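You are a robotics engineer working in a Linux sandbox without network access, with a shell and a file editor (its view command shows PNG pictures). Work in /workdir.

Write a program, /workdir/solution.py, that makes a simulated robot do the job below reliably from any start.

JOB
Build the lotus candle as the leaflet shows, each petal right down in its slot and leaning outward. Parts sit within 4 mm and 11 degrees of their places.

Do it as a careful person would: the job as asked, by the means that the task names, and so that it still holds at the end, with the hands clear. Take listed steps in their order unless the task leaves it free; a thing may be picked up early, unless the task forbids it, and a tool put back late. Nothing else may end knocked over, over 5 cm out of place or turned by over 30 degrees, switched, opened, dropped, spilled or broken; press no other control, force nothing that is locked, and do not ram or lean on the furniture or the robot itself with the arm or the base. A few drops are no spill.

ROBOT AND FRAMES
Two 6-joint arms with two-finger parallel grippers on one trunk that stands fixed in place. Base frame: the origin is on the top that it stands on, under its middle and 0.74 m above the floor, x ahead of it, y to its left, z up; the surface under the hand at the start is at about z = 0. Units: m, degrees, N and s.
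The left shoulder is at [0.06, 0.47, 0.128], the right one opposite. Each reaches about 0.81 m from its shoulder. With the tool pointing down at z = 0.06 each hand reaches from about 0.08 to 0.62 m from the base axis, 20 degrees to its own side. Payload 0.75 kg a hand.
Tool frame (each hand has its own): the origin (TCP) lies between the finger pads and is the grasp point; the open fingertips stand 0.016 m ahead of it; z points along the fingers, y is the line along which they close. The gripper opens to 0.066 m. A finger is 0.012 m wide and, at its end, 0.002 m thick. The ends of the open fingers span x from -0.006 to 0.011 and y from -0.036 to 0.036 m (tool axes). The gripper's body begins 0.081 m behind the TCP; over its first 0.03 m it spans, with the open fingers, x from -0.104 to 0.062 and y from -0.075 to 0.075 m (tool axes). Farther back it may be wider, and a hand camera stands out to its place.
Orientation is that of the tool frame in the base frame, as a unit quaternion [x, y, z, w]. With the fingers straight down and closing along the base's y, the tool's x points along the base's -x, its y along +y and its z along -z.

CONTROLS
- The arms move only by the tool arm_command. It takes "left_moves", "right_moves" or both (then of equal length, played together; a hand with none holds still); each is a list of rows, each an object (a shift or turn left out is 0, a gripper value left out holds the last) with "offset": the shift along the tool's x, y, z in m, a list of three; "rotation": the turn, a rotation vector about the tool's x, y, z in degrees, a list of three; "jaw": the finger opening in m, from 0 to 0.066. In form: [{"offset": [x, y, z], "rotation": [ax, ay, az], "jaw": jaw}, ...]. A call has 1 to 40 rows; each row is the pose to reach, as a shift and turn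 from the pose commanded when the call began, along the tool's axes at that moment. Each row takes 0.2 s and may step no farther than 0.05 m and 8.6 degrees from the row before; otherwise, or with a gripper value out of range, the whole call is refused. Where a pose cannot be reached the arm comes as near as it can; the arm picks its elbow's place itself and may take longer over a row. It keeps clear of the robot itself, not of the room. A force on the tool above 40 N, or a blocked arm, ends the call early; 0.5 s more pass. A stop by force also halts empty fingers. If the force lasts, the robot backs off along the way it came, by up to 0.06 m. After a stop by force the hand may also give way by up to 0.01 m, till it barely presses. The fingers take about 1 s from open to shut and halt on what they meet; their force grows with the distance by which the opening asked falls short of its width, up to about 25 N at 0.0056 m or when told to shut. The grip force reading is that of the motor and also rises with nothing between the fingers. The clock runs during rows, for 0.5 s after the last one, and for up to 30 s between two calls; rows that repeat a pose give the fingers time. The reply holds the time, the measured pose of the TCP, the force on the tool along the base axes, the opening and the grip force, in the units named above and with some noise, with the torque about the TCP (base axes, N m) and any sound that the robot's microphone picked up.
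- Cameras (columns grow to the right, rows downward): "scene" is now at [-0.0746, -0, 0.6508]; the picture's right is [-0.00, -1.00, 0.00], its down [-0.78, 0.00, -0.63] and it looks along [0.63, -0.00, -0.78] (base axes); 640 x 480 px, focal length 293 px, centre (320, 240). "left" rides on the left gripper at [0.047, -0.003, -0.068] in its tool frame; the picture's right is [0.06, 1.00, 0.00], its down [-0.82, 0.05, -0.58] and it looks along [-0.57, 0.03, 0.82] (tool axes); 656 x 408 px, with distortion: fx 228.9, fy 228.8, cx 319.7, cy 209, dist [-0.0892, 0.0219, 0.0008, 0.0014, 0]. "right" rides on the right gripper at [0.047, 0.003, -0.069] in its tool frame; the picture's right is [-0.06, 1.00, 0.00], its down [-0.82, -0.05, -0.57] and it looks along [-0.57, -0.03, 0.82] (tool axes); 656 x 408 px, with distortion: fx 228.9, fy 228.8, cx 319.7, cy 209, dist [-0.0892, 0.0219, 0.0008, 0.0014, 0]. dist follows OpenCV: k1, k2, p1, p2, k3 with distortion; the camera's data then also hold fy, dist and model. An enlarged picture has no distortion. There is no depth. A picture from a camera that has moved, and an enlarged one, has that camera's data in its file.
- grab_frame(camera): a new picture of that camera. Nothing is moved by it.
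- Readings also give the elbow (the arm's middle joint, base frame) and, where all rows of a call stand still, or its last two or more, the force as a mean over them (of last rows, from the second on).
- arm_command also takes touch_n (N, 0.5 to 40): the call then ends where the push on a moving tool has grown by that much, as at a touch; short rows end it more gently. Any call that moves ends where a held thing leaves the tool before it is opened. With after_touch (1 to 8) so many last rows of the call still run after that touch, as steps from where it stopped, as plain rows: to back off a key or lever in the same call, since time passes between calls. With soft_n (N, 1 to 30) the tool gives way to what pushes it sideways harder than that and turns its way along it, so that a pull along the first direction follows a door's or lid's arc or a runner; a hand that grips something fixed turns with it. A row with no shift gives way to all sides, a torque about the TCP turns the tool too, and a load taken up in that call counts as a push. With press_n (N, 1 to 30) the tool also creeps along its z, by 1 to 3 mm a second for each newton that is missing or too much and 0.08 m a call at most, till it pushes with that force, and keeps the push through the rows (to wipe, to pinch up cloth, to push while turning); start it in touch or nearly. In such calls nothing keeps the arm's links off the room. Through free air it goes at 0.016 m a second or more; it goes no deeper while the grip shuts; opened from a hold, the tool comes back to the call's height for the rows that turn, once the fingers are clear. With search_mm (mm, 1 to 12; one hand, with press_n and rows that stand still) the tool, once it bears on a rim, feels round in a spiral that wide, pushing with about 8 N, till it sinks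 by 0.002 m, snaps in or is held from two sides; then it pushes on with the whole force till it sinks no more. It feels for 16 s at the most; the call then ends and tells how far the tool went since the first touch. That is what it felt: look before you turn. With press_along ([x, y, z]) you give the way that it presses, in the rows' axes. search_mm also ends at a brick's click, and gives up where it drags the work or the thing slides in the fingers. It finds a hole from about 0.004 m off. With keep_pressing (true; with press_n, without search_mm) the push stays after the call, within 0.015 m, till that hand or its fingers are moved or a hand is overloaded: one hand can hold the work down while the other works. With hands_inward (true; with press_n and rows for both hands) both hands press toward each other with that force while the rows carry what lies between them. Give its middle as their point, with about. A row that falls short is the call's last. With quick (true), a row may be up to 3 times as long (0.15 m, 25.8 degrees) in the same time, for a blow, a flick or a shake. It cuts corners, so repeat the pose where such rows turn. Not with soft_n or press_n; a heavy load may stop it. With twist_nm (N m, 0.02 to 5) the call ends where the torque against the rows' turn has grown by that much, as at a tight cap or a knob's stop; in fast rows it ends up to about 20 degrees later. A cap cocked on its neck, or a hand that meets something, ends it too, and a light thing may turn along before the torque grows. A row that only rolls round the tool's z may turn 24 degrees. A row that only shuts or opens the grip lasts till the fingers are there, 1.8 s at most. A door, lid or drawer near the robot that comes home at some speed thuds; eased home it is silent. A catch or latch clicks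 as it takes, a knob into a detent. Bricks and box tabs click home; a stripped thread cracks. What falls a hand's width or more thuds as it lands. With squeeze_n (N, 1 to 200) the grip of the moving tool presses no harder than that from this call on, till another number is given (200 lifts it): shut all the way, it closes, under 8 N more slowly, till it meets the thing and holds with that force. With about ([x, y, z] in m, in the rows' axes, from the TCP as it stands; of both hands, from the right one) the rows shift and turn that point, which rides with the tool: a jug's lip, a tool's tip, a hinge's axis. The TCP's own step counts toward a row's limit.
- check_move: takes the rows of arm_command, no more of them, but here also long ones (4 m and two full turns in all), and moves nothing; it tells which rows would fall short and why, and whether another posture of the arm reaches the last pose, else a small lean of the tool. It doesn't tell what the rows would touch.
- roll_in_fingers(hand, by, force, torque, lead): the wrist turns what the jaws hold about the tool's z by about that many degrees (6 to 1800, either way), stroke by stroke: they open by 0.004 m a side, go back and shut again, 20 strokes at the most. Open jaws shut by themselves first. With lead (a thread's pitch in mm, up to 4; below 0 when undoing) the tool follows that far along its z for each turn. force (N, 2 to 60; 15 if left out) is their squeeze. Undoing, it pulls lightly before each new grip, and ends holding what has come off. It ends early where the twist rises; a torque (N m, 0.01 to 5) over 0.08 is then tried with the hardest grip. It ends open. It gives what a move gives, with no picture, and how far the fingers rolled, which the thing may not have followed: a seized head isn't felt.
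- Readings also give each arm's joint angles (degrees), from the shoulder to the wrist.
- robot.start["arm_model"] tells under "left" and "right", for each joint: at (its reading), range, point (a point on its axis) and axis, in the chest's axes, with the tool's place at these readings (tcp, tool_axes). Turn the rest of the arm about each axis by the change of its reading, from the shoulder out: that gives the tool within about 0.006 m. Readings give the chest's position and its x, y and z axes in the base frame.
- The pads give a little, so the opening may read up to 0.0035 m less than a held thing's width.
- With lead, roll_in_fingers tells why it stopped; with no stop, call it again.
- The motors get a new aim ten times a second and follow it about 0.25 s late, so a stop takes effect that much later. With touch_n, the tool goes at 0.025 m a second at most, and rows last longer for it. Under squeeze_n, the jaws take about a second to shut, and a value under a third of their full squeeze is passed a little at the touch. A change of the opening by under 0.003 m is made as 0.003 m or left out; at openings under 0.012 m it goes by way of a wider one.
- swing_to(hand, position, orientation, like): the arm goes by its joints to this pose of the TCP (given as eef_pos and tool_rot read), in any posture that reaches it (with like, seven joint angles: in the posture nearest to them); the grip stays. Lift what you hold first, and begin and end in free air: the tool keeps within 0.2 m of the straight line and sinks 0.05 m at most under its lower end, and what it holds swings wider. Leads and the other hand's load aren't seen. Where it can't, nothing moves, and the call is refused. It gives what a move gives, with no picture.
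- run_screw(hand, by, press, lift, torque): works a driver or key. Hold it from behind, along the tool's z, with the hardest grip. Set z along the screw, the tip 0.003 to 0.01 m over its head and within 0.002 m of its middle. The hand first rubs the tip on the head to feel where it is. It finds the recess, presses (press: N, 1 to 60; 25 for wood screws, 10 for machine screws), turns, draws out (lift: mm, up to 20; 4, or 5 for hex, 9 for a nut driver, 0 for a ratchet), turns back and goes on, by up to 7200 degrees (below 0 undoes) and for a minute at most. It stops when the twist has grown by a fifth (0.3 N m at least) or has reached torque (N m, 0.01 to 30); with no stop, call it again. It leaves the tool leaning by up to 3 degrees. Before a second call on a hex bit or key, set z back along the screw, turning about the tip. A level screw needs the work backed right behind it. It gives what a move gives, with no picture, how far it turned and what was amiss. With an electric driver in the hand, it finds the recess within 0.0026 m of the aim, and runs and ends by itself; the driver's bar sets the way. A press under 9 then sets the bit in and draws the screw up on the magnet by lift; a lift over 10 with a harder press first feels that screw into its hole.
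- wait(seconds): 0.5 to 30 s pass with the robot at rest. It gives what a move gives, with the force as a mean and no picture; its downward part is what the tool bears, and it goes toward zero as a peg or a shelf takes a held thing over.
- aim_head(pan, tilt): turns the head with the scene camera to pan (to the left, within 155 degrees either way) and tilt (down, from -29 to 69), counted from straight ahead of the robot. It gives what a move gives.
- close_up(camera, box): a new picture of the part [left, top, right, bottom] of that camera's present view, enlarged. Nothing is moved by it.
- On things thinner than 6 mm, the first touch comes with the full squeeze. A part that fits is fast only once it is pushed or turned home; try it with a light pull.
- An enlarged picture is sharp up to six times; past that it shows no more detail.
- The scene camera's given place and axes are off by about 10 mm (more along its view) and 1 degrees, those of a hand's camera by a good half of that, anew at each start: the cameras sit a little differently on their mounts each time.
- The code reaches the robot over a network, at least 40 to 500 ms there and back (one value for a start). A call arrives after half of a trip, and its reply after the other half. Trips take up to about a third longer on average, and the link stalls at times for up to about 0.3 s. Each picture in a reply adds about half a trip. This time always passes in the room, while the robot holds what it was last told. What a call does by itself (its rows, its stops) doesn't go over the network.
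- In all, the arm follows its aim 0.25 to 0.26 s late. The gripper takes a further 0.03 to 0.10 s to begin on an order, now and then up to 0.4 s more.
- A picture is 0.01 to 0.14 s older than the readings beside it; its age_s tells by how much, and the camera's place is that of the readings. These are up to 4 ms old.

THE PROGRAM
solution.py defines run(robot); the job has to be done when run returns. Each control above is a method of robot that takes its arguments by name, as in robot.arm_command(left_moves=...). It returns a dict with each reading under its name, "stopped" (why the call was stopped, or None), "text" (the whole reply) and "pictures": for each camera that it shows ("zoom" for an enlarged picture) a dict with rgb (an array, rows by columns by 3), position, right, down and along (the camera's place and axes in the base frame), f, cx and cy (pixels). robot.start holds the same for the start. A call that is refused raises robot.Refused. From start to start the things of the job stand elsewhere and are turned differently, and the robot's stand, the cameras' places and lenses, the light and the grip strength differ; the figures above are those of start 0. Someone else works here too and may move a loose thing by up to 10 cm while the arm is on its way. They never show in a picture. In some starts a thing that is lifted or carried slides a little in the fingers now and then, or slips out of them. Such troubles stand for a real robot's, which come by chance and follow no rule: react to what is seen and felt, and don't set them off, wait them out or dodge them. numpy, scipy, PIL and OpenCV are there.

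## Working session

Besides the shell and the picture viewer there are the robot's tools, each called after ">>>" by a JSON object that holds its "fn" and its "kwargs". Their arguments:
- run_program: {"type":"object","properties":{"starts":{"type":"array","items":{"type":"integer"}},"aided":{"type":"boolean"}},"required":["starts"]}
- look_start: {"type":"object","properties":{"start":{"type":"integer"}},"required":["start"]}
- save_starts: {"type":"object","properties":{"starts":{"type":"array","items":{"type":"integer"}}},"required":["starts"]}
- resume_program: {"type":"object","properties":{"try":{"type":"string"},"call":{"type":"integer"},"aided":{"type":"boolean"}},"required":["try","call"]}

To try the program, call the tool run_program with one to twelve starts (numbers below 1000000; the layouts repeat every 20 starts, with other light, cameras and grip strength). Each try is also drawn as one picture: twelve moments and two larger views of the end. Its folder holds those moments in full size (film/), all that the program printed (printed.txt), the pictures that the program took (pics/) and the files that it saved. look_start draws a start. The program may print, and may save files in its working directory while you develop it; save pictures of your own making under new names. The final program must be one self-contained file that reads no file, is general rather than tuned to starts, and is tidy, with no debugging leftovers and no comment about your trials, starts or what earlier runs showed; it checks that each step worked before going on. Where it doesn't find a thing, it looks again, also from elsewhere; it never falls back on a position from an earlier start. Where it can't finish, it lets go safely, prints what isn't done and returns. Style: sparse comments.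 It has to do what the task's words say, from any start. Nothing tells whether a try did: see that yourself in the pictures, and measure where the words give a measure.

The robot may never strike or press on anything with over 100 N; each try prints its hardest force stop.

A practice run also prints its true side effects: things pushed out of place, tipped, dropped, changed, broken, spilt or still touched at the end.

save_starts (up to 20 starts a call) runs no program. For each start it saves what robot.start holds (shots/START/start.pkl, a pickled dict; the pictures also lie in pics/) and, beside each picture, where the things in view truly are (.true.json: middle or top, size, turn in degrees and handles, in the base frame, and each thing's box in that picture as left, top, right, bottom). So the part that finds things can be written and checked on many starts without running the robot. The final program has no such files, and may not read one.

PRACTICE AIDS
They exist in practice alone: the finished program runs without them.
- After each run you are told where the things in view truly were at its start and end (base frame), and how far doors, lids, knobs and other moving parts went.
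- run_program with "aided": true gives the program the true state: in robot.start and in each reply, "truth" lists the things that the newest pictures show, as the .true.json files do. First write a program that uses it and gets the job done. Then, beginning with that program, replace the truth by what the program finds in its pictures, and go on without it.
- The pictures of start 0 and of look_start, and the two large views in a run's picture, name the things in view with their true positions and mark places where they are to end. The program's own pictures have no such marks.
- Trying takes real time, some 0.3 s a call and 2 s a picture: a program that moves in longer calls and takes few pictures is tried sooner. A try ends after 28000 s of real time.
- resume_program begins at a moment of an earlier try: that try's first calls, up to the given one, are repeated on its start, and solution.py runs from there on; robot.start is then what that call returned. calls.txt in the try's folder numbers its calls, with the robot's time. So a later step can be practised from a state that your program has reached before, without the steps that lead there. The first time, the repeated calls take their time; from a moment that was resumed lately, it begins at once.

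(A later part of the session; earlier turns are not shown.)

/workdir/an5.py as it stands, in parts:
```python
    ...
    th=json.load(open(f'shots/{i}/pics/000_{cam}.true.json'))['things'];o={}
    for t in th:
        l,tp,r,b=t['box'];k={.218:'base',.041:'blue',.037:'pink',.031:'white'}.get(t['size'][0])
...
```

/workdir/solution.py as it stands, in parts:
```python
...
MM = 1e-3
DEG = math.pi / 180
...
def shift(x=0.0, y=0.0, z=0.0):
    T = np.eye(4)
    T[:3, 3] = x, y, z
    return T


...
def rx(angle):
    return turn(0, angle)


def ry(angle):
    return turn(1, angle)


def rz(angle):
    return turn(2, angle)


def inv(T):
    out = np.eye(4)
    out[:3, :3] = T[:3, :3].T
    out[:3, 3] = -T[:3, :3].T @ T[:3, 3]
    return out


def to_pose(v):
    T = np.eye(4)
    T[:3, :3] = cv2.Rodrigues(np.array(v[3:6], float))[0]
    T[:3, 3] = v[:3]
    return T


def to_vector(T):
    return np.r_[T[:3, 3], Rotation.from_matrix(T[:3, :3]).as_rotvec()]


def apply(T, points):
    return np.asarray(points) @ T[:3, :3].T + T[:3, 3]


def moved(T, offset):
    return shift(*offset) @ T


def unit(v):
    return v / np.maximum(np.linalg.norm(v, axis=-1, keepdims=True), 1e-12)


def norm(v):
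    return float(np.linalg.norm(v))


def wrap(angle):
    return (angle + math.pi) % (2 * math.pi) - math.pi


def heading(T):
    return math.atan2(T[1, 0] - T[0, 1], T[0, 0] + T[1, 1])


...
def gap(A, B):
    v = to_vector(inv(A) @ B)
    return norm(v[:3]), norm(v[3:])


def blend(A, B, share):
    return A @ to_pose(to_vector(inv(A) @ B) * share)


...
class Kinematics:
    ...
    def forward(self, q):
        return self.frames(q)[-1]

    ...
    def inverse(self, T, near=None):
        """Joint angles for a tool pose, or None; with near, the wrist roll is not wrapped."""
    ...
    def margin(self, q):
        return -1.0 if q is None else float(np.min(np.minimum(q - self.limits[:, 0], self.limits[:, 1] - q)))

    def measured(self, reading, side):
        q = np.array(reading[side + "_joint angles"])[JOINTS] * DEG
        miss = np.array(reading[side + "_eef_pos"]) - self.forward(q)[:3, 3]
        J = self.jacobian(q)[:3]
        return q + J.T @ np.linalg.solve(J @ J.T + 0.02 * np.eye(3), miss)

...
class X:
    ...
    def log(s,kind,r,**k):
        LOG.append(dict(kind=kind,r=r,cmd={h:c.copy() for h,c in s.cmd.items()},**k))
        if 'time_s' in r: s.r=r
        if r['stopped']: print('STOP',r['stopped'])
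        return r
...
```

View /workdir/v/a.png

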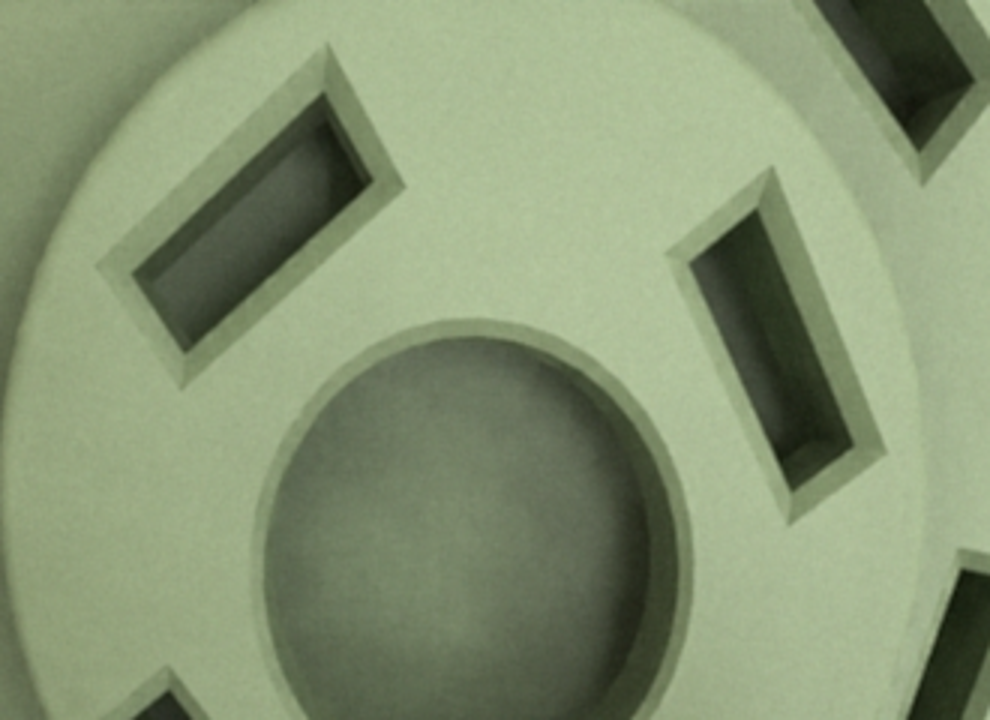

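```bash
cd /workdir; sed -i "s/^    for t in th:/    for t in [t for t in th if 'box' in t]:/" an5.py; python3 an5.py
```

```text
('scene', 'ref') 20 [ 0.00 -0.04  5.32] [-0.04 -0.12  5.08] [ 0.13 -0.00  5.45]
('scene', 'dish') 20 [ 0.00  0.00  0.00] [ 0.00  0.00  0.00] [ 0.00  0.00  0.00]
('scene', 'green') 20 [-0.12 -0.20 -0.44] [-0.13 -0.22 -0.46] [-0.11 -0.20 -0.42]
('scene', 'blue') 20 [-0.39  0.17 -0.44] [-0.43  0.16 -0.51] [-0.37  0.19 -0.40]
('scene', 'pink') 20 [ 0.49  0.07 -0.33] [ 0.47  0.06 -0.37] [ 0.51  0.08 -0.30]
('scene', 'white') 20 [ 0.05 -0.10 -0.10] [ 0.04 -0.11 -0.18] [ 0.06 -0.09 -0.03]
('left', 'ref') 20 [-0.01 -0.03  5.43] [-0.04 -0.09  5.31] [ 0.05  0.00  5.55]
('left', 'dish') 20 [ 0.00  0.00  0.00] [ 0.00  0.00  0.00] [ 0.00  0.00  0.00]
('left', 'green') 20 [-0.12 -0.20 -0.51] [-0.13 -0.22 -0.64] [-0.10 -0.19 -0.42]
('left', 'blue') 20 [-0.43  0.16 -0.50] [-0.45  0.14 -0.58] [-0.37  0.17 -0.24]
('left', 'pink') 3 [ 0.46  0.06 -0.33] [ 0.45  0.05 -0.68] [ 0.48  0.06 -0.28]
('left', 'white') 12 [ 0.03 -0.11 -0.10] [ 0.02 -0.14 -0.47] [ 0.04 -0.10 -0.02]
('right', 'ref') 20 [ 0.00 -0.04  5.47] [-0.09 -0.06  4.83] [ 0.04  0.01  5.56]
('right', 'dish') 20 [ 0.00  0.00  0.00] [ 0.00  0.00  0.00] [ 0.00  0.00  0.00]
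('right', 'green') 20 [-0.11 -0.20 -0.45] [-0.13 -0.22 -0.55] [-0.08 -0.13 -0.27]
('right', 'blue') 18 [-0.42  0.16 -0.53] [-0.45  0.13 -0.61] [-0.38  0.22 -0.30]
('right', 'pink') 20 [ 0.48  0.05 -0.36] [ 0.29  0.02 -0.55] [ 0.50  0.12 -0.19]
('right', 'white') 19 [ 0.03 -0.10 -0.12] [ 0.00 -0.12 -0.18] [ 0.04 -0.03 -0.01]
```

View /workdir/v/a.png

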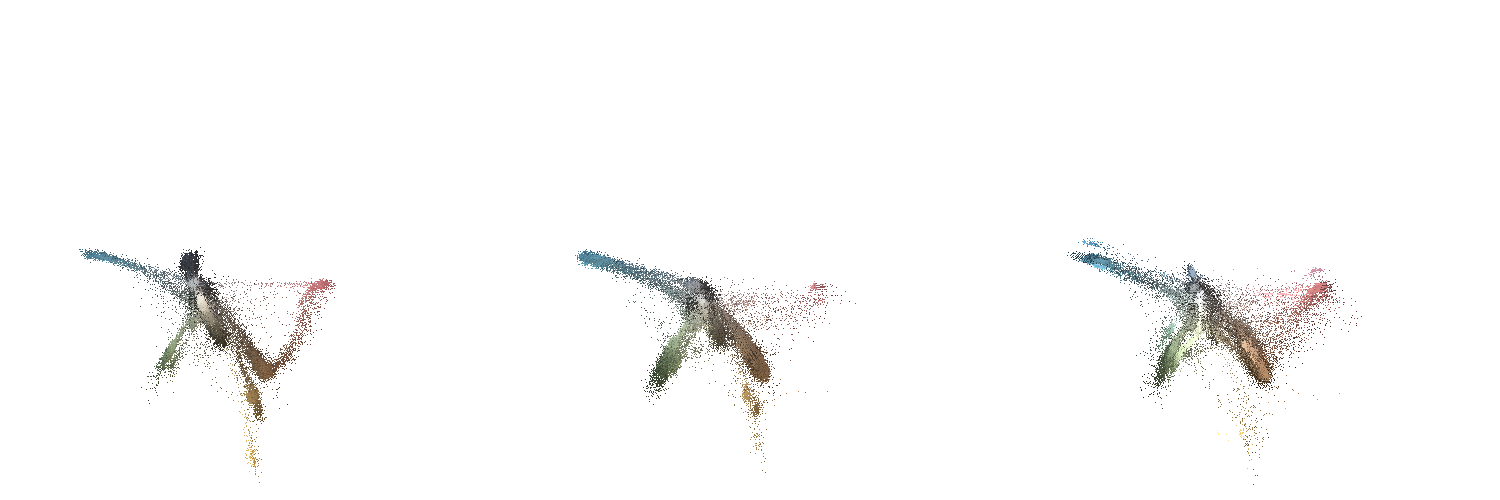

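```bash
cd /workdir; cat > src/view.py <<'E'


# ---------------------------------------------------------------- pictures

# Hues are log(red / green), log(blue / green) after white balance, with their spreads.
HUES = {
    "blue": ((-0.43, 0.165), (0.13, 0.07)),
    "pink": ((0.49, 0.06), (0.13, 0.07)),
    "white": ((0.04, -0.115), (0.04, 0.05)),
    "green": ((-0.125, -0.22), (0.055, 0.075)),
    "wood": ((0.27, -0.27), (0.08, 0.08)),
    "wax": ((0.25, -0.72), (0.12, 0.2)),
    "grey": ((-0.015, 0.03), (0.04, 0.045)),
}


def given_pose(picture):
    U, _, V = np.linalg.svd(np.c_[picture["right"], picture["down"], picture["along"]])
    T = shift(*picture["position"])
    T[:3, :3] = U @ V
    return T


def hue_of(colours, cast):
    logs = np.log(colours + 4.0)
    return logs[..., 0] - logs[..., 1] - cast[0], logs[..., 2] - logs[..., 1] - cast[1]


def share_of(kind, colours, cast):
    """How likely these colours are of that kind, from 0 to 1."""
    a, b = hue_of(colours, cast)
    light = colours.mean(-1)
    grain = (3.0 / (light + 4.0)) ** 2
    total, own = 1e-4, 0.0
    for name, ((a0, b0), (sa, sb)) in HUES.items():
        like = np.exp(-0.5 * ((a - a0) ** 2 / (sa * sa + grain) + (b - b0) ** 2 / (sb * sb + grain)))
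        if name == "white":
            like = like * np.clip((light - 55.0) / 25.0, 0, 1)
        total = total + like
        if name == kind:
            own = like
    return own / total


class View:
    """An undistorted picture with the camera's pose in the room."""

    def __init__(self, picture, pose, cast):
        self.rgb = cv2.GaussianBlur(picture["rgb"].astype(np.float32), (0, 0), 0.8)
        self.f = picture["f"]
        self.centre = np.array([picture["cx"], picture["cy"]]) - 0.5
        self.size = np.array(self.rgb.shape[1::-1])
        self.given = given_pose(picture)
        self.pose = pose
        self.cast = cast
        self.covered = np.zeros(self.rgb.shape[:2], np.uint8)
        self.shares = {}

    def share(self, kind):
        if kind not in self.shares:
            self.shares[kind] = share_of(kind, self.rgb, self.cast).astype(np.float32)
        return self.shares[kind]

    def pixels(self, local):
        return local[..., :2] / np.maximum(local[..., 2:], 5 * MM) * self.f + self.centre

    def project(self, points, pose=None):
        T = inv(self.pose)
        return self.pixels(apply(T if pose is None else T @ pose, points))

    def on_level(self, pixels, z):
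        rays = np.insert((np.asarray(pixels, float) - self.centre) / self.f, 2, 1.0, axis=-1) @ self.pose[:3, :3].T
        return self.pose[:3, 3] + rays * ((z - self.pose[2, 3]) / np.minimum(rays[..., 2:], -0.05))

    def scale(self, point):
        return self.f / max(apply(inv(self.pose), point)[2], 0.03)

    def read(self, image, pixels, smooth=True):
        grid = np.asarray(pixels, np.float32)
        flat = np.resize(grid, (-(-grid[..., 0].size // 512), 512, 2))
        if not flat.size:
            return np.zeros(grid.shape[:-1] + image.shape[2:], image.dtype)
        got = cv2.remap(image, flat, None, cv2.INTER_LINEAR if smooth else cv2.INTER_NEAREST,
                        borderMode=cv2.BORDER_REPLICATE)
        return got.reshape(-1, *image.shape[2:])[:grid[..., 0].size].reshape(grid.shape[:-1] + image.shape[2:])

    def shows(self, pixels):
        inside = np.all((pixels > 3) & (pixels < self.size - 4), axis=-1)
        return inside & (self.read(self.covered, pixels, False) == 0)

    def across(self, pose, points, tangents, outward):
        """Pixels of edge points, and the picture's unit normals that point outward there."""
        at = self.project(points, pose)
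        along = unit(self.project(points + tangents * 0.1 * MM, pose) - at)
        normals = along[:, ::-1] * [1, -1]
        side = np.sum(normals * (self.project(points + outward * 0.1 * MM, pose) - at), axis=1)
        return at, normals * np.where(side < 0, -1, 1)[:, None]

    def profile(self, image, at, normals, steps):
        return self.read(image, at[:, None] + normals[:, None] * np.asarray(steps)[..., None])


# ---------------------------------------------------------------- fitting models to edges

def search_steps(reach):
    count = int(min(max(reach / 0.5, 3), 24))
    return np.linspace(-reach, reach, 2 * count + 1)


def best_step(response, steps):
    """Place and height of each row's best peak, nearer ones preferred."""
    rows = np.arange(len(response))
    i = np.clip((response * (1 - 0.35 * (steps / steps[-1]) ** 2)).argmax(1), 1, len(steps) - 2)
    i = np.clip(i + (response[rows, i + 1] > response[rows, i]) - (response[rows, i - 1] > response[rows, i]),
                1, len(steps) - 2)
    a, b, c = response[rows, i - 1], response[rows, i], response[rows, i + 1]
    fine = np.clip(0.5 * (a - c) / np.minimum(a - 2 * b + c, -1e-9), -1, 1)
    return steps[i] + fine * (steps[1] - steps[0]), np.where((b >= a) & (b >= c), b, 0.0)


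class Edges:
    """Model points and the picture's edges found for them; weights of 0 mark those not found."""

    def __init__(self, view, points, at, normals, offsets, weights):
        self.view, self.points, self.normals, self.weights = view, points, normals, weights
        self.targets = at + normals * offsets[:, None]

    def linearise(self, pose):
        T = inv(self.view.pose) @ pose
        local = apply(T, self.points)
        miss = np.sum((self.view.pixels(local) - self.targets) * self.normals, axis=1)
        slope = np.c_[self.normals, -np.sum(self.normals * local[:, :2], axis=1) / local[:, 2]]
        slope = (slope * (self.view.f / local[:, 2:])) @ T[:3, :3]
        return miss, np.c_[slope, np.cross(self.points, slope)]


class Prior:
    """Where a thing is expected; the spreads (mm, degrees) hold along the axes of a frame."""

    def __init__(self, pose, mm, degrees, frame=None):
        self.pose = pose
        self.frame = shift(*pose[:3, 3]) if frame is None else frame
        self.weights = 1 / np.r_[np.ones(3) * mm * MM, np.ones(3) * degrees * DEG]

    def linearise(self, pose):
        miss = to_vector(inv(self.frame) @ pose @ inv(self.pose) @ self.frame)
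        A = inv(self.frame) @ pose
        J = np.zeros((6, 6))
        J[:3, :3] = J[3:, 3:] = A[:3, :3]
        J[:3, 3:] = np.cross(A[:3, 3], A[:3, :3].T).T
        return miss * self.weights, J * self.weights[:, None]


class Fit:
    def __init__(self, pose, score, count, information):
        self.pose, self.score, self.count, self.information = pose, score, count, information


def align(model, views, pose, prior, reaches):
    """Draws the model's edges onto those of the views, searching ever less far (mm)."""
    for reach in reaches:
        scales = [view.scale(pose[:3, 3]) * MM for view in views]
        found = [model.match(view, pose, max(reach * scale, 1.5), reach < 0.9) for view, scale in zip(views, scales)]
        for _ in range(3):
            miss, J = prior.linearise(pose)
            H, g = J.T @ J, J.T @ miss
            information, hits = np.zeros((6, 6)), 0.0
            for edges, scale in zip(found, scales):
                miss, J = edges.linearise(pose)
                width = max(0.3 * reach * scale, 0.5)
                w = edges.weights / (1 + (miss / width) ** 2) / (2 * width) ** 2
                information += J.T @ (J * w[:, None])
                g += J.T @ (miss * w)
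                hits += np.sum((edges.weights > 0.2) & (np.abs(miss) < max(0.45 * scale, 1.0)))
            pose = pose @ to_pose(-np.linalg.solve(H + information, g))
    count = sum(len(edges.points) for edges in found)
    return Fit(pose, hits / max(count, 20), count, information)


def slide(model, view, pose, reach):
    """The level shift, within reach (mm), that lays the model's outline best over the picture."""
    at, normals, image = model.outline(view, pose)
    scale = view.scale(pose[:3, 3]) * MM
    step = max(1.0, 0.8 * scale, reach * scale / 30)
    soft = cv2.GaussianBlur(image, (0, 0), step)
    slope = np.dstack([cv2.Sobel(soft, cv2.CV_32F, 1, 0), cv2.Sobel(soft, cv2.CV_32F, 0, 1)]) * step / 8
    line = np.arange(-int(reach * scale / step) - 1, int(reach * scale / step) + 2) * step
    shifts = np.stack(np.meshgrid(line, line), -1).reshape(-1, 2)
    pick = np.linspace(0, len(at) - 1, min(len(at), 120)).astype(int)
    where = at[pick] + shifts[:, None]
    response = -np.sum(view.read(slope, where) * normals[pick], axis=-1) * view.shows(where)
    score = np.tanh(response * 8).sum(1) / max(len(pick), 1)
    middle = view.project(pose[:3, 3])
    goal = view.on_level(middle + shifts[score.argmax()], pose[2, 3])
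    return moved(pose, goal - view.on_level(middle, pose[2, 3])), float(score.max())
E
cat > src/base.py <<'E'


# ---------------------------------------------------------------- the lotus base

RINGS = {"blue": (8, 69 * MM, 26 * MM, 22.5 * DEG), "pink": (6, 47 * MM, 39 * MM, 0.0),
         "white": (4, 27 * MM, 52 * MM, 45 * DEG)}
TIERS = [(109 * MM, 9 * MM), (80.8 * MM, 26 * MM), (58 * MM, 39 * MM), (36 * MM, 52 * MM)]
SLOT_HALF = np.array([2.7, 8.4]) * MM
CHAMFER = 1.53 * MM
HOLE_RADIUS = 16.4 * MM


def slot_pose(kind, index):
    """Mouth of a slot in the base's frame, x pointing outward."""
    count, radius, top, phase = RINGS[kind]
    return rz(phase + 2 * math.pi * index / count) @ shift(radius, 0, top)


def circle(count):
    angles = np.arange(count) * 2 * math.pi / count
    return np.c_[np.cos(angles), np.sin(angles), np.zeros(count)]


def level_tangents(outward):
    return np.cross([0, 0, 1.0], outward)


class BaseModel:
    def __init__(self):
        mouth, outward = [], []
        for side in (1, -1):
            for y in np.linspace(-6.5, 6.5, 5) * MM:
                mouth.append([side * SLOT_HALF[0], y, 0])
                outward.append([side, 0, 0])
            for x in (-1.3 * MM, 1.3 * MM):
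                mouth.append([x, side * SLOT_HALF[1], 0])
                outward.append([0, side, 0])
        self.slots = [(kind, i) for kind in RINGS for i in range(RINGS[kind][0])]
        poses = [slot_pose(*slot) for slot in self.slots]
        walls = np.vstack([apply(T, mouth) for T in poses] + [circle(32) * HOLE_RADIUS + [0, 0, TIERS[-1][1]]])
        self.outward = np.vstack([np.array(outward) @ T[:3, :3].T for T in poses] + [circle(32)])
        bevel = np.r_[np.full(len(walls) - 32, CHAMFER), np.full(32, 1.02 * MM)][:, None]
        self.upper = walls + self.outward * bevel
        self.lower = walls - bevel * [0, 0, 1]
        self.owner = np.r_[np.repeat(np.arange(len(poses)), len(mouth)), np.full(32, len(poses))]
        self.filled = set()

    def in_sight(self, view, pose, points):
        eye = apply(inv(pose), view.pose[:3, 3])
        seen = view.shows(view.project(points, pose))
        for radius, top in TIERS[2:]:
            way = (top - points[:, 2]) / (eye[2] - points[:, 2])
            above = points + (eye - points) * way[:, None]
            seen &= (way < 1e-4) | (np.hypot(above[:, 0], above[:, 1]) > radius + MM)
        return seen

    def mouths(self, view, pose):
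        free = ~np.isin(self.owner, [i for i, slot in enumerate(self.slots) if slot in self.filled])
        keep = free & self.in_sight(view, pose, self.upper)
        return self.upper[keep], self.lower[keep], self.outward[keep]

    def rim(self, view, pose):
        outward = circle(72)
        near = outward @ apply(inv(pose), view.pose[:3, 3]) > TIERS[1][0]
        points = outward * TIERS[1][0] + np.outer(np.where(near, TIERS[0][1], TIERS[1][1] - 0.3 * MM), [0, 0, 1])
        keep = self.in_sight(view, pose, points)
        return points[keep], outward[keep]

    def outline(self, view, pose):
        upper, lower, outward = self.mouths(view, pose)
        rim, away = self.rim(view, pose)
        outward = np.vstack([outward, away])
        at, normals = view.across(pose, np.vstack([(upper + lower) / 2, rim]), level_tangents(outward), outward)
        return at, normals, -np.log(view.rgb[..., 2] + 15) * 0.6

    def match(self, view, pose, reach, fine):
        steps = search_steps(reach)
        half = max(0.7, (steps[1] - steps[0]) * 0.6)
        upper, lower, outward = self.mouths(view, pose)
        at, normals = view.across(pose, upper, level_tangents(outward), outward)
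        below = view.project(lower, pose)
        light = view.rgb[..., 1] if fine else np.log(view.rgb[..., 1] + 10)
        rises = [view.profile(light, p, normals, steps + half) - view.profile(light, p, normals, steps - half)
                 for p in (at, below)]
        if fine:
            apart = np.sum((at - below) * normals, axis=1) > 2.2
            (first, high), (second, deep) = best_step(rises[0], steps), best_step(rises[1], steps)
            weights = np.r_[np.clip(high / 10 - 0.3, 0, 1), np.clip(deep / 10 - 0.3, 0, 1)]
        else:
            apart = np.ones(len(at), bool)
            first, high = best_step(sum(np.sqrt(np.maximum(rise, 0)) for rise in rises), steps)
            second, weights = first, np.tile(np.clip(high - 0.3, 0, 0.5), 2)
        beside = share_of("green", view.read(view.rgb, at + normals * (first[:, None] + 2.5)), view.cast)
        keep = np.tile(apart | (apart.mean() < 0.3 if len(at) else False), 2)
        parts = [(np.vstack([upper, lower])[keep], np.vstack([at, below])[keep], np.vstack([normals, normals])[keep],
                  np.r_[first, second][keep], (weights * np.tile(beside > 0.5, 2))[keep])]
        rim, outward = self.rim(view, pose)
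        at, normals = view.across(pose, rim, level_tangents(outward), outward)
        inner, outer = (view.profile(view.rgb, at, normals, steps + side * half) for side in (-1, 1))
        green = share_of("green", view.profile(view.rgb, at, normals, steps - half - 2), view.cast)
        offsets, high = best_step((outer - inner)[..., 2] * (green > 0.5), steps)
        parts.append((rim, at, normals, offsets, np.clip(high / 20 - 0.3, 0, 0.4)))
        return Edges(view, *(np.concatenate(column) for column in zip(*parts)))

    def colour_cast(self, view, pose):
        points = circle(60) * 78 * MM + [0, 0, TIERS[1][1]]
        points = np.vstack([points, circle(30) * 20 * MM + [0, 0, TIERS[3][1]]])
        colours = view.read(view.rgb, view.project(points[self.in_sight(view, pose, points)], pose))
        return np.median(hue_of(colours, (-0.115, -0.195)), axis=1)


def rough_cast(rgb):
    """White balance from the brightest pale surfaces."""
    colours = cv2.blur(rgb.astype(np.float32), (5, 5))[::3, ::3].reshape(-1, 3)
    pale = colours.min(1)
    return np.median(hue_of(colours[(pale > np.percentile(pale, 93)) & (colours.max(1) < 256)], (0.0, 0.0)), axis=1)
E
cat > src/arm.py <<'E'


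# ---------------------------------------------------------------- moving an arm

ROW_SHIFT, ROW_TURN = 0.046, 8.2 * DEG
JAW_OPEN = 0.066


class Stopped(Exception):
    """A call ended early, on force or because something left the fingers."""


class Arm:
    """Moves in true joint angles: the readings plus their calibrated offsets."""

    def __init__(self, link, side):
        self.link, self.side = link, side
        self.kin = Kinematics(link.reading, side)
        self.offset = np.zeros(6)
        self.mount = inv(self.kin.forward(self.read)) @ given_pose(link.robot.start["pictures"][side])
        self.given_mount = self.mount.copy()
        self.cast = np.zeros(2)
        self.command = self.read
        self.learned = np.zeros((2, 6))
        self.jaw = JAW_OPEN

    @property
    def read(self):
        return self.kin.measured(self.link.reading, self.side)

    @property
    def q(self):
        return self.read + self.offset

    @property
    def pose(self):
        return self.kin.forward(self.q)

    @property
    def opening(self):
        return self.link.reading[self.side + "_opening"]

    def solve(self, pose, margin=1.5 * DEG):
        q = self.kin.inverse(pose)
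        if q is None:
            return None
        q[5] = self.offset[5] + wrap(q[5] - self.offset[5])
        return q if self.allows(q, margin) else None

    def allows(self, q, margin=1.5 * DEG):
        return q is not None and self.kin.margin(q - self.offset) > margin and q[4] > 12 * DEG

    def lead(self, q, way):
        """How far the command must be from q for the joints to hold there, or to move that way."""
        frames = self.kin.frames(q)
        axes = self.kin.axes(frames)
        masses = [(1, 0.55, frames[2]), (2, 1.1, frames[3]), (4, 1.0, frames[5] @ shift(x=0.09))]
        load = np.zeros(6)
        for last, mass, T in masses:
            for j in range(1, last + 1):
                arm = T[:3, 3] - frames[j][:3, 3]
                load[j] += mass * (arm[0] * axes[j, 1] - arm[1] * axes[j, 0])
        sag = -load * np.array([0, 1.13, 0.7, 2.5, 2.5, 0]) * DEG
        friction = np.array([0.15, 0.55, 0.42, 0.16, 0.18, 0.2]) * DEG + np.array([0, 0.42, 0, 0, 0, 0]) * np.abs(sag)
        up, down = sag + friction + self.learned[0], sag - friction + self.learned[1]
        return (up + down) / 2 + way * (up - down) / 2

    def send(self, commands, jaws, **options):
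        """Plays joint commands as rows, in as many calls as that takes."""
        poses = [self.kin.forward(c) for c in commands]
        while poses:
            origin = inv(self.kin.forward(self.command))
            rows = []
            for pose, jaw in zip(poses[:40], jaws):
                v = to_vector(origin @ pose)
                if norm(v[3:]) > 172 * DEG:
                    break
                rows.append({"offset": v[:3].tolist(), "rotation": (v[3:] / DEG).tolist()})
                if jaw is not None:
                    rows[-1]["jaw"] = self.jaw = float(jaw)
            reply = self.link.call("arm_command", **{self.side + "_moves": rows}, **options)
            self.command = commands[len(rows) - 1]
            poses, commands, jaws = poses[len(rows):], commands[len(rows):], jaws[len(rows):]
            if reply["stopped"]:
                self.command = self.read + self.lead(self.q, np.zeros(6))
                raise Stopped(reply["stopped"])

    def follow(self, path, jaw=None, pace=1.0, hold=1, learn=True, **options):
        """Runs through joint waypoints at a share of the top speed and leaves the joints unstrained."""
        start = self.q
        points = timed(self.kin, [start] + list(path), pace)
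        commands, way = [], np.zeros(6)
        for before, q in zip([start] + points, points):
            step = q - before
            way = np.where(np.abs(step) > 0.003 * DEG, np.sign(step), way)
            if len(path) == 1:
                way = np.clip((path[0] - start) / (0.06 * DEG), -1, 1)
            commands.append(q - self.offset + self.lead(q, way))
        goal = points[-1]
        commands += [commands[-1]] * hold + [goal - self.offset + self.lead(goal, np.zeros(6))]
        commands = within_row_limits(self.kin, self.command, commands)
        self.send(commands, [jaw] * len(commands), **options)
        if learn:
            miss = np.clip(goal - self.q, -0.6 * DEG, 0.6 * DEG)
            for j in np.flatnonzero(np.abs(way) > 0.9):
                self.learned[int(way[j] < 0), j] += 0.25 * miss[j]
            self.learned = np.clip(self.learned, -0.8 * DEG, 0.8 * DEG)

    def line(self, goal, start=None):
        """Joint waypoints along the straight way to a tool pose, or None."""
        q = self.q if start is None else start
        origin = self.kin.forward(q)
        far, turned = gap(origin, goal)
        count = int(max(far / 0.012, turned / (6 * DEG))) + 1
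        path = []
        for i in range(1, count + 1):
            q = self.kin.inverse(blend(origin, goal, i / count), q)
            if not self.allows(q, 0.3 * DEG):
                return None
            path.append(q)
        return path


def row_share(A, B):
    far, turned = gap(A, B)
    return max(far / ROW_SHIFT, turned / ROW_TURN)


def timed(kin, path, pace):
    """One point a row along the joint path, easing in and out."""
    fine = [path[0]]
    for a, b in zip(path, path[1:]):
        count = int(np.abs(b - a).max() / (8 * DEG)) + 1
        fine += [a + (b - a) * i / count for i in range(1, count + 1)]
    poses = [kin.forward(q) for q in fine]
    costs = [max(row_share(A, B), np.abs(b - a).max() / (12 * DEG), 1e-6)
             for A, B, a, b in zip(poses, poses[1:], fine, fine[1:])]
    clock = np.r_[0, np.cumsum(costs)] / (0.9 * pace)
    count = int(math.ceil(clock[-1] + (1.0 if clock[-1] > 1 else 0.0)))
    speeds = np.ones(count)
    if count > 2:
        speeds[0], speeds[-1] = 0.6, 0.4
    times = np.cumsum(speeds) / speeds.sum() * clock[-1]
    return list(np.array([np.interp(times, clock, column) for column in np.array(fine).T]).T)


def within_row_limits(kin, start, commands):
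    out = []
    for before, command in zip([start] + commands, commands):
        count = int(row_share(kin.forward(before), kin.forward(command)) / 1.02) + 1
        count += count > 1
        out += [before + (command - before) * i / count for i in range(1, count + 1)]
    return out


class Link:
    """The robot and its newest readings."""

    def __init__(self, robot):
        self.robot = robot
        self.reading = robot.start

    def call(self, name, **arguments):
        reply = getattr(self.robot, name)(**arguments)
        if "time_s" in reply:
            self.reading = reply
        return reply
E
cat > src/calib.py <<'E'


# ---------------------------------------------------------------- calibration

class Calibration:
    """Finds joint offsets and camera mounts from sightings of the base."""

    def __init__(self, arms, base):
        self.arms = arms
        self.places = [np.array([base[0, 3], base[1, 3], heading(base)])]
        self.guesses = [self.places[0].copy()]
        self.sightings = []
        self.errors = {side: np.zeros(12) for side in arms}

    @staticmethod
    def pose_of(place):
        return shift(place[0], place[1]) @ rz(place[2])

    @property
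    def base(self):
        return self.pose_of(self.places[-1])

    def base_moved(self, base):
        self.places.append(np.array([base[0, 3], base[1, 3], heading(base)]))
        self.guesses.append(self.places[-1].copy())

    def add(self, arm, view, fit):
        floor = np.diag(np.r_[[0.25 * MM] * 3, [0.06 * DEG] * 3] ** 2)
        spread = np.linalg.inv(fit.information + np.eye(6)) + floor
        read = arm.kin.inverse(view.given @ inv(arm.given_mount), arm.read)
        self.sightings.append((arm, arm.read if read is None else read, inv(view.pose) @ fit.pose,
                               np.linalg.cholesky(np.linalg.inv(spread)).T, len(self.places) - 1))
        self.solve()

    def miss(self, sighting, x):
        arm, read, seen, weight, _ = sighting
        camera = arm.kin.forward(read + x[:6]) @ arm.given_mount @ to_pose(x[6:12])
        return weight @ to_vector(inv(self.pose_of(x[12:])) @ camera @ seen)

    def solve(self):
        sides = list(self.arms)
        spreads = np.r_[np.tile(np.r_[np.array([1.5, 1, 1, 3, 2, 2]) * DEG, [4 * MM] * 3, [0.5 * DEG] * 3], 2),
                        np.tile([0.02, 0.02, 5 * DEG], len(self.places))]
        expected = np.r_[np.zeros(24), np.concatenate(self.guesses)]
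        x = np.concatenate([self.errors[side] for side in sides] + self.places)
        for sweep in range(3):
            H, g = np.diag(spreads ** -2.0), (x - expected) / spreads ** 2
            for sighting in self.sightings:
                own = np.r_[np.arange(12) + 12 * sides.index(sighting[0].side), np.arange(3) + 24 + 3 * sighting[4]]
                miss = self.miss(sighting, x[own])
                J = np.array([(self.miss(sighting, x[own] + d) - miss) / 1e-6 for d in np.eye(15) * 1e-6]).T
                w = 1 / (1 + (miss @ miss / 30 if sweep else 0))
                H[np.ix_(own, own)] += w * J.T @ J
                g[own] += w * J.T @ miss
            x = x - np.linalg.solve(H, g)
        self.places = list(x[24:].reshape(-1, 3))
        for i, side in enumerate(sides):
            arm = self.arms[side]
            self.errors[side] = x[12 * i:12 * i + 12]
            arm.offset = self.errors[side][:6]
            arm.mount = arm.given_mount @ to_pose(self.errors[side][6:])
E
cat > src/e4.py <<'E'

import pickle
LOG=[]
DOWN=ry(math.pi)
def tool(p,yaw=0,pitch=0,roll=0):
    return shift(*p)@rz(yaw*DEG)@DOWN@ry(pitch*DEG)@rx(roll*DEG)
def shot(link,arm,box,tag=''):
    p=link.call('close_up',camera=arm.side,box=box)['pictures']['zoom']
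    read=arm.kin.inverse(given_pose(p)@inv(arm.given_mount),arm.read)
    v=View(p,arm.kin.forward(read+arm.offset)@arm.mount,arm.cast)
    LOG.append(dict(tag=tag,p=p,pose=v.pose,side=arm.side,read=read,tools={h:a.pose for h,a in ARMS.items()},cast=arm.cast,open={h:a.opening for h,a in ARMS.items()}))
    return v
def aim(arm,point,yaw,pitch,far):
    T=tool([0,0,0],yaw,pitch); C=T@arm.mount
    ray=C[:3,:3]@unit(np.array([0,-0.33,1]))
    return moved(T,np.array(point)-ray*far-C[:3,3])
def go(arm,T,pace=1):
    q=arm.solve(T)
    if q is None: print('no ik',T[:3,3]); return False
    arm.follow([q],pace=pace); return True
def report(arm,T):
    d=T[:3,3]-arm.pose[:3,3]; return d*1e3
ARMS={}
def setup(robot,sides=('left','right')):
    np.set_printoptions(precision=2,suppress=True,linewidth=200,sign=' ',floatmode='fixed')
    link=Link(robot); ARMS.update({h:Arm(link,h) for h in('left','right')}); arms=ARMS
    b=[t for t in robot.start['truth'] if t['name']=='lotus base'][0]
    cal=Calibration(arms,shift(*b['centre'][:2])@rz((b['yaw']+90)*DEG)); model=BaseModel()
    for h,sg in(('left',1),('right',-1)): go(arms[h],tool([0.25,sg*0.42,0.22]))
    for h in sides:
        sg=1 if h=='left' else -1
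        arm=arms[h]
        for n,(yaw,pitch,far) in enumerate([(-20,15,.24),(-60,-5,.17),(-130,25,.2),(-170,-5,.17),(-90,35,.2),(10,30,.17),(70,0,.18),(40,-10,.2)]):
            T=aim(arm,cal.base[:3,3]+[0,0,.04],yaw*sg,pitch,far)
            if not go(arm,T): continue
            v=shot(link,arm,[100,0,556,284],'cal'); t=time.time()
            if n==0:
                v.cast=arm.cast=rough_cast(LOG[-1]['p']['rgb'])
            tries=[slide(model,v,cal.base@rz(a*DEG),35 if n<3 else 8) for a in ((-8,-4,0,4,8) if n<3 else (0,))]
            P,s=max(tries,key=lambda t:t[1])
            fit=align(model,[v],P,Prior(P,20,6),[5,4,3,2,1,.6,.4])
            e=to_vector(inv(cal.base)@fit.pose); t1=time.time()
            if n==0: print('cast',arm.cast,model.colour_cast(v,fit.pose)); arm.cast=model.colour_cast(v,fit.pose)
            if fit.score>.5: cal.add(arm,v,fit)
            print(h,n,round(s,2),round(fit.score,2),fit.count,e[:3]*1e3,e[3:]/DEG,arm.offset/DEG,round(t1-t,2),round(time.time()-t1,2))
        go(arm,tool([0.25,sg*0.42,0.22]))
    print(cal.places,b)
    return link,arms,cal,model
def dump(arms,cal,robot):
    pickle.dump(dict(log=LOG,start=robot.start,base=cal.base,offset={h:a.offset for h,a in arms.items()},mount={h:a.mount for h,a in arms.items()}),open('log.pkl','wb'))
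E
cat > src/e4run.py <<'E'
def run(robot):
    link,arms,cal,model=setup(robot)
    rng=np.random.default_rng(0)
    for h,sg in(('left',1),('right',-1)):
        arm=arms[h]
        for k in range(6):
            T=tool(cal.base[:3,3]+[rng.uniform(-.07,.07),rng.uniform(-.07,.07),.11],sg*rng.uniform(-150,60))
            go(arm,T); out=[report(arm,T)]
            T=moved(T,[0,0,-.025]); arm.follow(arm.line(T),pace=.3); out.append(report(arm,T))
            for i in range(3):
                go(arm,T); out.append(report(arm,T))
            T=moved(T,[0,0,-.005]); arm.follow(arm.line(T),pace=.06); out.append(report(arm,T))
            link.call('wait',seconds=2); out.append(report(arm,T))
            print(h,*[np.round(o,1).tolist() for o in out])
        print(arm.learned/DEG)
        go(arm,tool([0.25,sg*0.42,0.22]))
    dump(arms,cal,robot)
E
cat src/{geo,kin,view,base,arm,calib,e4,e4run}.py > solution.py
```

```text
(no output)
```

>>> {"fn": "run_program", "kwargs": {"starts": [5], "aided": true}}

```text
start 5: the program crashed; ended at 38 s after 15 calls; force stops 0; side effects: none; picture: runs/007_start5/film.png
truly, at the start (base frame, m): lotus base middle [0.345, -0.021, 0.026], turned -95.0 degrees; lotus petal middle [0.288, 0.326, 0.035], turned -90.0 degrees; lotus petal middle [0.224, 0.263, 0.002], turned -19.0 degrees; lotus petal middle [0.287, 0.186, 0.035], turned -90.0 degrees; lotus petal middle [0.358, 0.326, 0.035], turned -90.0 degrees; lotus petal middle [0.357, 0.256, 0.035], turned -90.0 degrees; lotus petal middle [0.357, 0.186, 0.035], turned -90.0 degrees; lotus petal middle [0.369, 0.447, 0.002], turned -62.0 degrees; lotus petal middle [0.427, 0.203, 0.035], turned -90.0 degrees; lotus petal middle [0.247, -0.214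, 0.039], turned -92.0 degrees; lotus petal middle [0.245, -0.284, 0.039], turned -92.0 degrees; lotus petal middle [0.243, -0.354, 0.039], turned -92.0 degrees; lotus petal middle [0.317, -0.216, 0.039], turned -92.0 degrees; lotus petal middle [0.315, -0.286, 0.039], turned -92.0 degrees; lotus petal middle [0.313, -0.356, 0.039], turned -92.0 degrees; lotus petal middle [0.381, -0.21, 0.038], turned -92.0 degrees
truly, at the end (base frame, m): lotus base middle [0.345, -0.021, 0.026], turned -95.0 degrees; lotus petal middle [0.288, 0.326, 0.035], turned -90.0 degrees; lotus petal middle [0.224, 0.263, 0.002], turned -19.0 degrees; lotus petal middle [0.287, 0.186, 0.035], turned -90.0 degrees; lotus petal middle [0.358, 0.326, 0.035], turned -90.0 degrees; lotus petal middle [0.357, 0.256, 0.035], turned -90.0 degrees; lotus petal middle [0.357, 0.186, 0.035], turned -90.0 degrees; lotus petal middle [0.369, 0.447, 0.002], turned -62.0 degrees; lotus petal middle [0.427, 0.203, 0.035], turned -90.0 degrees; lotus petal middle [0.247, -0.214, 0.039], turned -92.0 degrees; lotus petal middle [0.245, -0.284, 0.039], turned -92.0 degrees; lotus petal middle [0.243, -0.354, 0.039], turned -92.0 degrees; lotus petal middle [0.317, -0.216, 0.039], turned -92.0 degrees; lotus petal middle [0.315, -0.286, 0.039], turned -92.0 degrees; lotus petal middle [0.313, -0.356, 0.039], turned -92.0 degrees; lotus petal middle [0.381, -0.21, 0.038], turned -92.0 degrees
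no ik [ 0.36 -0.03  0.20]
left 1 0.57 0.82 462 [ -9.10 -16.43   4.58] [-3.83  2.85  4.15] [ 0.50  0.22  0.25 -4.28  1.08 -0.77] 0.23 0.01
no ik [ 0.32 -0.05  0.16]
no ik [ 0.36 -0.02  0.13]
no ik [ 0.35 -0.08  0.15]
no ik [ 0.39 -0.01  0.12]
no ik [ 0.35 -0.02  0.14]
no ik [ 0.32 -0.04  0.16]
no ik [ 0.37 -0.01  0.20]
right 1 0.47 0.87 450 [ 5.62  0.08 -5.21] [-0.83 -2.32 -3.20] [-0.62 -0.48 -0.04  2.47  1.00 -1.74] 0.19 0.01
no ik [ 0.32  0.01  0.15]
right 3 0.55 0.85 460 [-3.01  2.67  0.28] [-0.28 -0.61 -0.09] [-0.97 -0.18 -0.33  2.79  1.23 -2.08] 0.03 0.02
no ik [ 0.34  0.04  0.14]
no ik [ 0.39 -0.03  0.12]
right 6 0.61 0.87 456 [-0.60  0.32  0.17] [ 0.13 -0.07 -0.03] [-0.94 -0.31  0.18  2.78  0.89 -1.86] 0.03 0.02
right 7 0.62 0.83 396 [ 0.50 -0.22  0.25] [ 0.03  0.08 -0.05] [-0.96 -0.00 -0.00  2.78  0.76 -1.81] 0.06 0.05
[array([ 0.34, -0.02, -0.07])] {'name': 'lotus base', 'centre': [0.345, -0.021, 0.026], 'size': [0.218, 0.218, 0.052], 'yaw': -95.0, 'tilt': 0, 'foot_top_z': [0.0, 0.052]}
no ik [ 0.36 -0.05  0.11]
Traceback (most recent call last):
  File "solution.py", line 759, in run
    T=moved(T,[0,0,-.025]); arm.follow(arm.line(T),pace=.3); out.append(report(arm,T))
                            ~~~~~~~~~~^^^^^^^^^^^^^^^^^^^^^
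  File "solution.py", line 563, in follow
    points = timed(self.kin, [start] + list(path), pace)
                                       ~~~~^^^^^^
TypeError: 'NoneType' object is not iterable
```

```bash
cd /workdir; head -c 3200 $(ls -d runs/* | tail -1)/printed.txt
```

```text
no ik [ 0.36 -0.03  0.20]
left 1 0.57 0.82 462 [ -9.10 -16.43   4.58] [-3.83  2.85  4.15] [ 0.50  0.22  0.25 -4.28  1.08 -0.77] 0.23 0.01
no ik [ 0.32 -0.05  0.16]
no ik [ 0.36 -0.02  0.13]
no ik [ 0.35 -0.08  0.15]
no ik [ 0.39 -0.01  0.12]
no ik [ 0.35 -0.02  0.14]
no ik [ 0.32 -0.04  0.16]
no ik [ 0.37 -0.01  0.20]
right 1 0.47 0.87 450 [ 5.62  0.08 -5.21] [-0.83 -2.32 -3.20] [-0.62 -0.48 -0.04  2.47  1.00 -1.74] 0.19 0.01
no ik [ 0.32  0.01  0.15]
right 3 0.55 0.85 460 [-3.01  2.67  0.28] [-0.28 -0.61 -0.09] [-0.97 -0.18 -0.33  2.79  1.23 -2.08] 0.03 0.02
no ik [ 0.34  0.04  0.14]
no ik [ 0.39 -0.03  0.12]
right 6 0.61 0.87 456 [-0.60  0.32  0.17] [ 0.13 -0.07 -0.03] [-0.94 -0.31  0.18  2.78  0.89 -1.86] 0.03 0.02
right 7 0.62 0.83 396 [ 0.50 -0.22  0.25] [ 0.03  0.08 -0.05] [-0.96 -0.00 -0.00  2.78  0.76 -1.81] 0.06 0.05
[array([ 0.34, -0.02, -0.07])] {'name': 'lotus base', 'centre': [0.345, -0.021, 0.026], 'size': [0.218, 0.218, 0.052], 'yaw': -95.0, 'tilt': 0, 'foot_top_z': [0.0, 0.052]}
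no ik [ 0.36 -0.05  0.11]
Traceback (most recent call last):
  File "solution.py", line 759, in run
    T=moved(T,[0,0,-.025]); arm.follow(arm.line(T),pace=.3); out.append(report(arm,T))
                            ~~~~~~~~~~^^^^^^^^^^^^^^^^^^^^^
  File "solution.py", line 563, in follow
    points = timed(self.kin, [start] + list(path), pace)
                                       ~~~~^^^^^^
TypeError: 'NoneType' object is not iterable
```

```bash
cd /workdir
python3 - <<'E'
s=open('src/e4.py').read()
a=s.index("        for n,(yaw,pitch,far) in");b=s.index("            v=shot(link,arm,[100")
s=s[:a]+"""        for n,T in enumerate(views(arm,cal.base[:3,3]+[0,0,.04],8,(.15,.24),.11)):
            go(arm,T)
"""+s[b:]
s=s.replace("def report(","""def views(arm,point,count,far,low,seed=0):
    rng=np.random.default_rng(seed);C=[]
    for i in range(1500):
        lean=to_pose(np.r_[0,0,0,rng.uniform(-35,35,2)*DEG,0]); T=lean@tool([0,0,0],rng.uniform(-180,180)); Cm=T@arm.mount
        ray=Cm[:3,:3]@unit(np.array([0,-0.33,1])); T=moved(T,np.array(point)-ray*rng.uniform(*far)-Cm[:3,3])
        q=arm.solve(T,5*DEG);B=apply(T,[[x,y,z] for x in(-.105,.062) for y in(-.075,.075) for z in(-.08,-.14)])
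        if q is None or ray[2]>-.55 or T[2,3]<low or B[:,2].min()<.11 or B[:,0].max()>.5 or apply(T,[0,0,-.2])[0]>.47: continue
        C.append((q,T))
    Q=np.array([c[0] for c in C])*[1,1,1,1.5,1.5,.7];idx=[0]
    while len(idx)<count: idx.append(np.min([np.linalg.norm(Q-Q[i],axis=1) for i in idx],0).argmax())
    return [C[i][1] for i in sorted(idx,key=lambda i:Q[i,5])]
def via(arm,T):
    a=arm.q;b=arm.solve(T)
    for up in(0,.03,.06):
        path=[a+(b-a)*s for s in np.linspace(0,1,12)[1:]]
        if min(arm.kin.forward(q)[2,3] for q in path)>.095 : break
        mid=(a+b)/2;mid[1]-=12*DEG; arm.follow([mid]); a=arm.q
    arm.follow([b])
def report(""").replace("            go(arm,T)\n            v=shot","            via(arm,T)\n            v=shot")
open('src/e4.py','w').write(s)
E
cat > src/e4run.py <<'E'
def around(arm,v,point,r):
    u=(v:=None) or None
def box_at(arm,point,r):
    P=apply(inv(arm.pose@arm.mount),point); x=P[:2]/P[2]; r2=x@x; x=x*(1-.0892*r2+.0219*r2*r2)
    u=x*228.9+[319.7,209]; h=min(max(r/P[2]*229,36),200); w=h*656/408
    l=np.clip(u[0]-w,0,656-2*w);t=np.clip(u[1]-h,0,408-2*h)
    return [int(l),int(t),int(l+2*w),int(t+2*h)]
def run(robot):
    link,arms,cal,model=setup(robot)
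    rng=np.random.default_rng(0)
    for h,sg in(('left',1),('right',-1)):
        arm=arms[h]
        for k in range(5):
            T=tool(cal.base[:3,3]+[rng.uniform(-.07,0),sg*rng.uniform(.03,.08),.11],sg*rng.uniform(-150,60))
            if not go(arm,T): continue
            out=[report(arm,T)]
            T=moved(T,[0,0,-.025]); arm.follow(arm.line(T),pace=.3); out.append(report(arm,T))
            for i in range(3):
                go(arm,T); out.append(report(arm,T))
            T=moved(T,[0,0,-.005]); arm.follow(arm.line(T),pace=.06); out.append(report(arm,T))
            link.call('wait',seconds=2); out.append(report(arm,T))
            print(h,*[np.round(o,1).tolist() for o in out])
        print(arm.learned/DEG)
        go(arm,tool([0.25,sg*0.42,0.22]))
    for h,tag,pt in[('left','blue',[.287,.186,.04]),('left','loose',[.224,.263,.005]),('right','pink',[.247,-.214,.042]),('right','white',[.381,-.21,.04]),('right','candle',[.155,-.06,.04])]:
        arm=arms[h]
        for T in views(arm,pt,10,(.12,.17),.10):
            via(arm,T); shot(link,arm,box_at(arm,pt,.05),tag)
        go(arm,tool([0.25,0.42*(1 if h=='left' else -1),0.22]))
    # gripper seen by the other hand
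    L,Rr=arms['left'],arms['right']
    T=shift(.2,-.2,.25)@rz(75*DEG)@DOWN@ry(-55*DEG); 
    if go(Rr,T):
        for yaw in(-90,-45,0,45,90):
            if go(L,tool([.3,.13,.14],yaw)): shot(link,Rr,[0,0,656,408],'grip')
    for yaw,jaw in((0,.04),(0,.031),(0,0)):
        L.follow([L.solve(tool([.3,.13,.14],yaw-15))],jaw=jaw,hold=6); shot(link,Rr,[150,0,506,222],'grip'); shot(link,L,[200,80,440,230],'finger')
    dump(arms,cal,robot)
E
cat src/{geo,kin,view,base,arm,calib,e4,e4run}.py > solution.py
```

```text
(no output)
```

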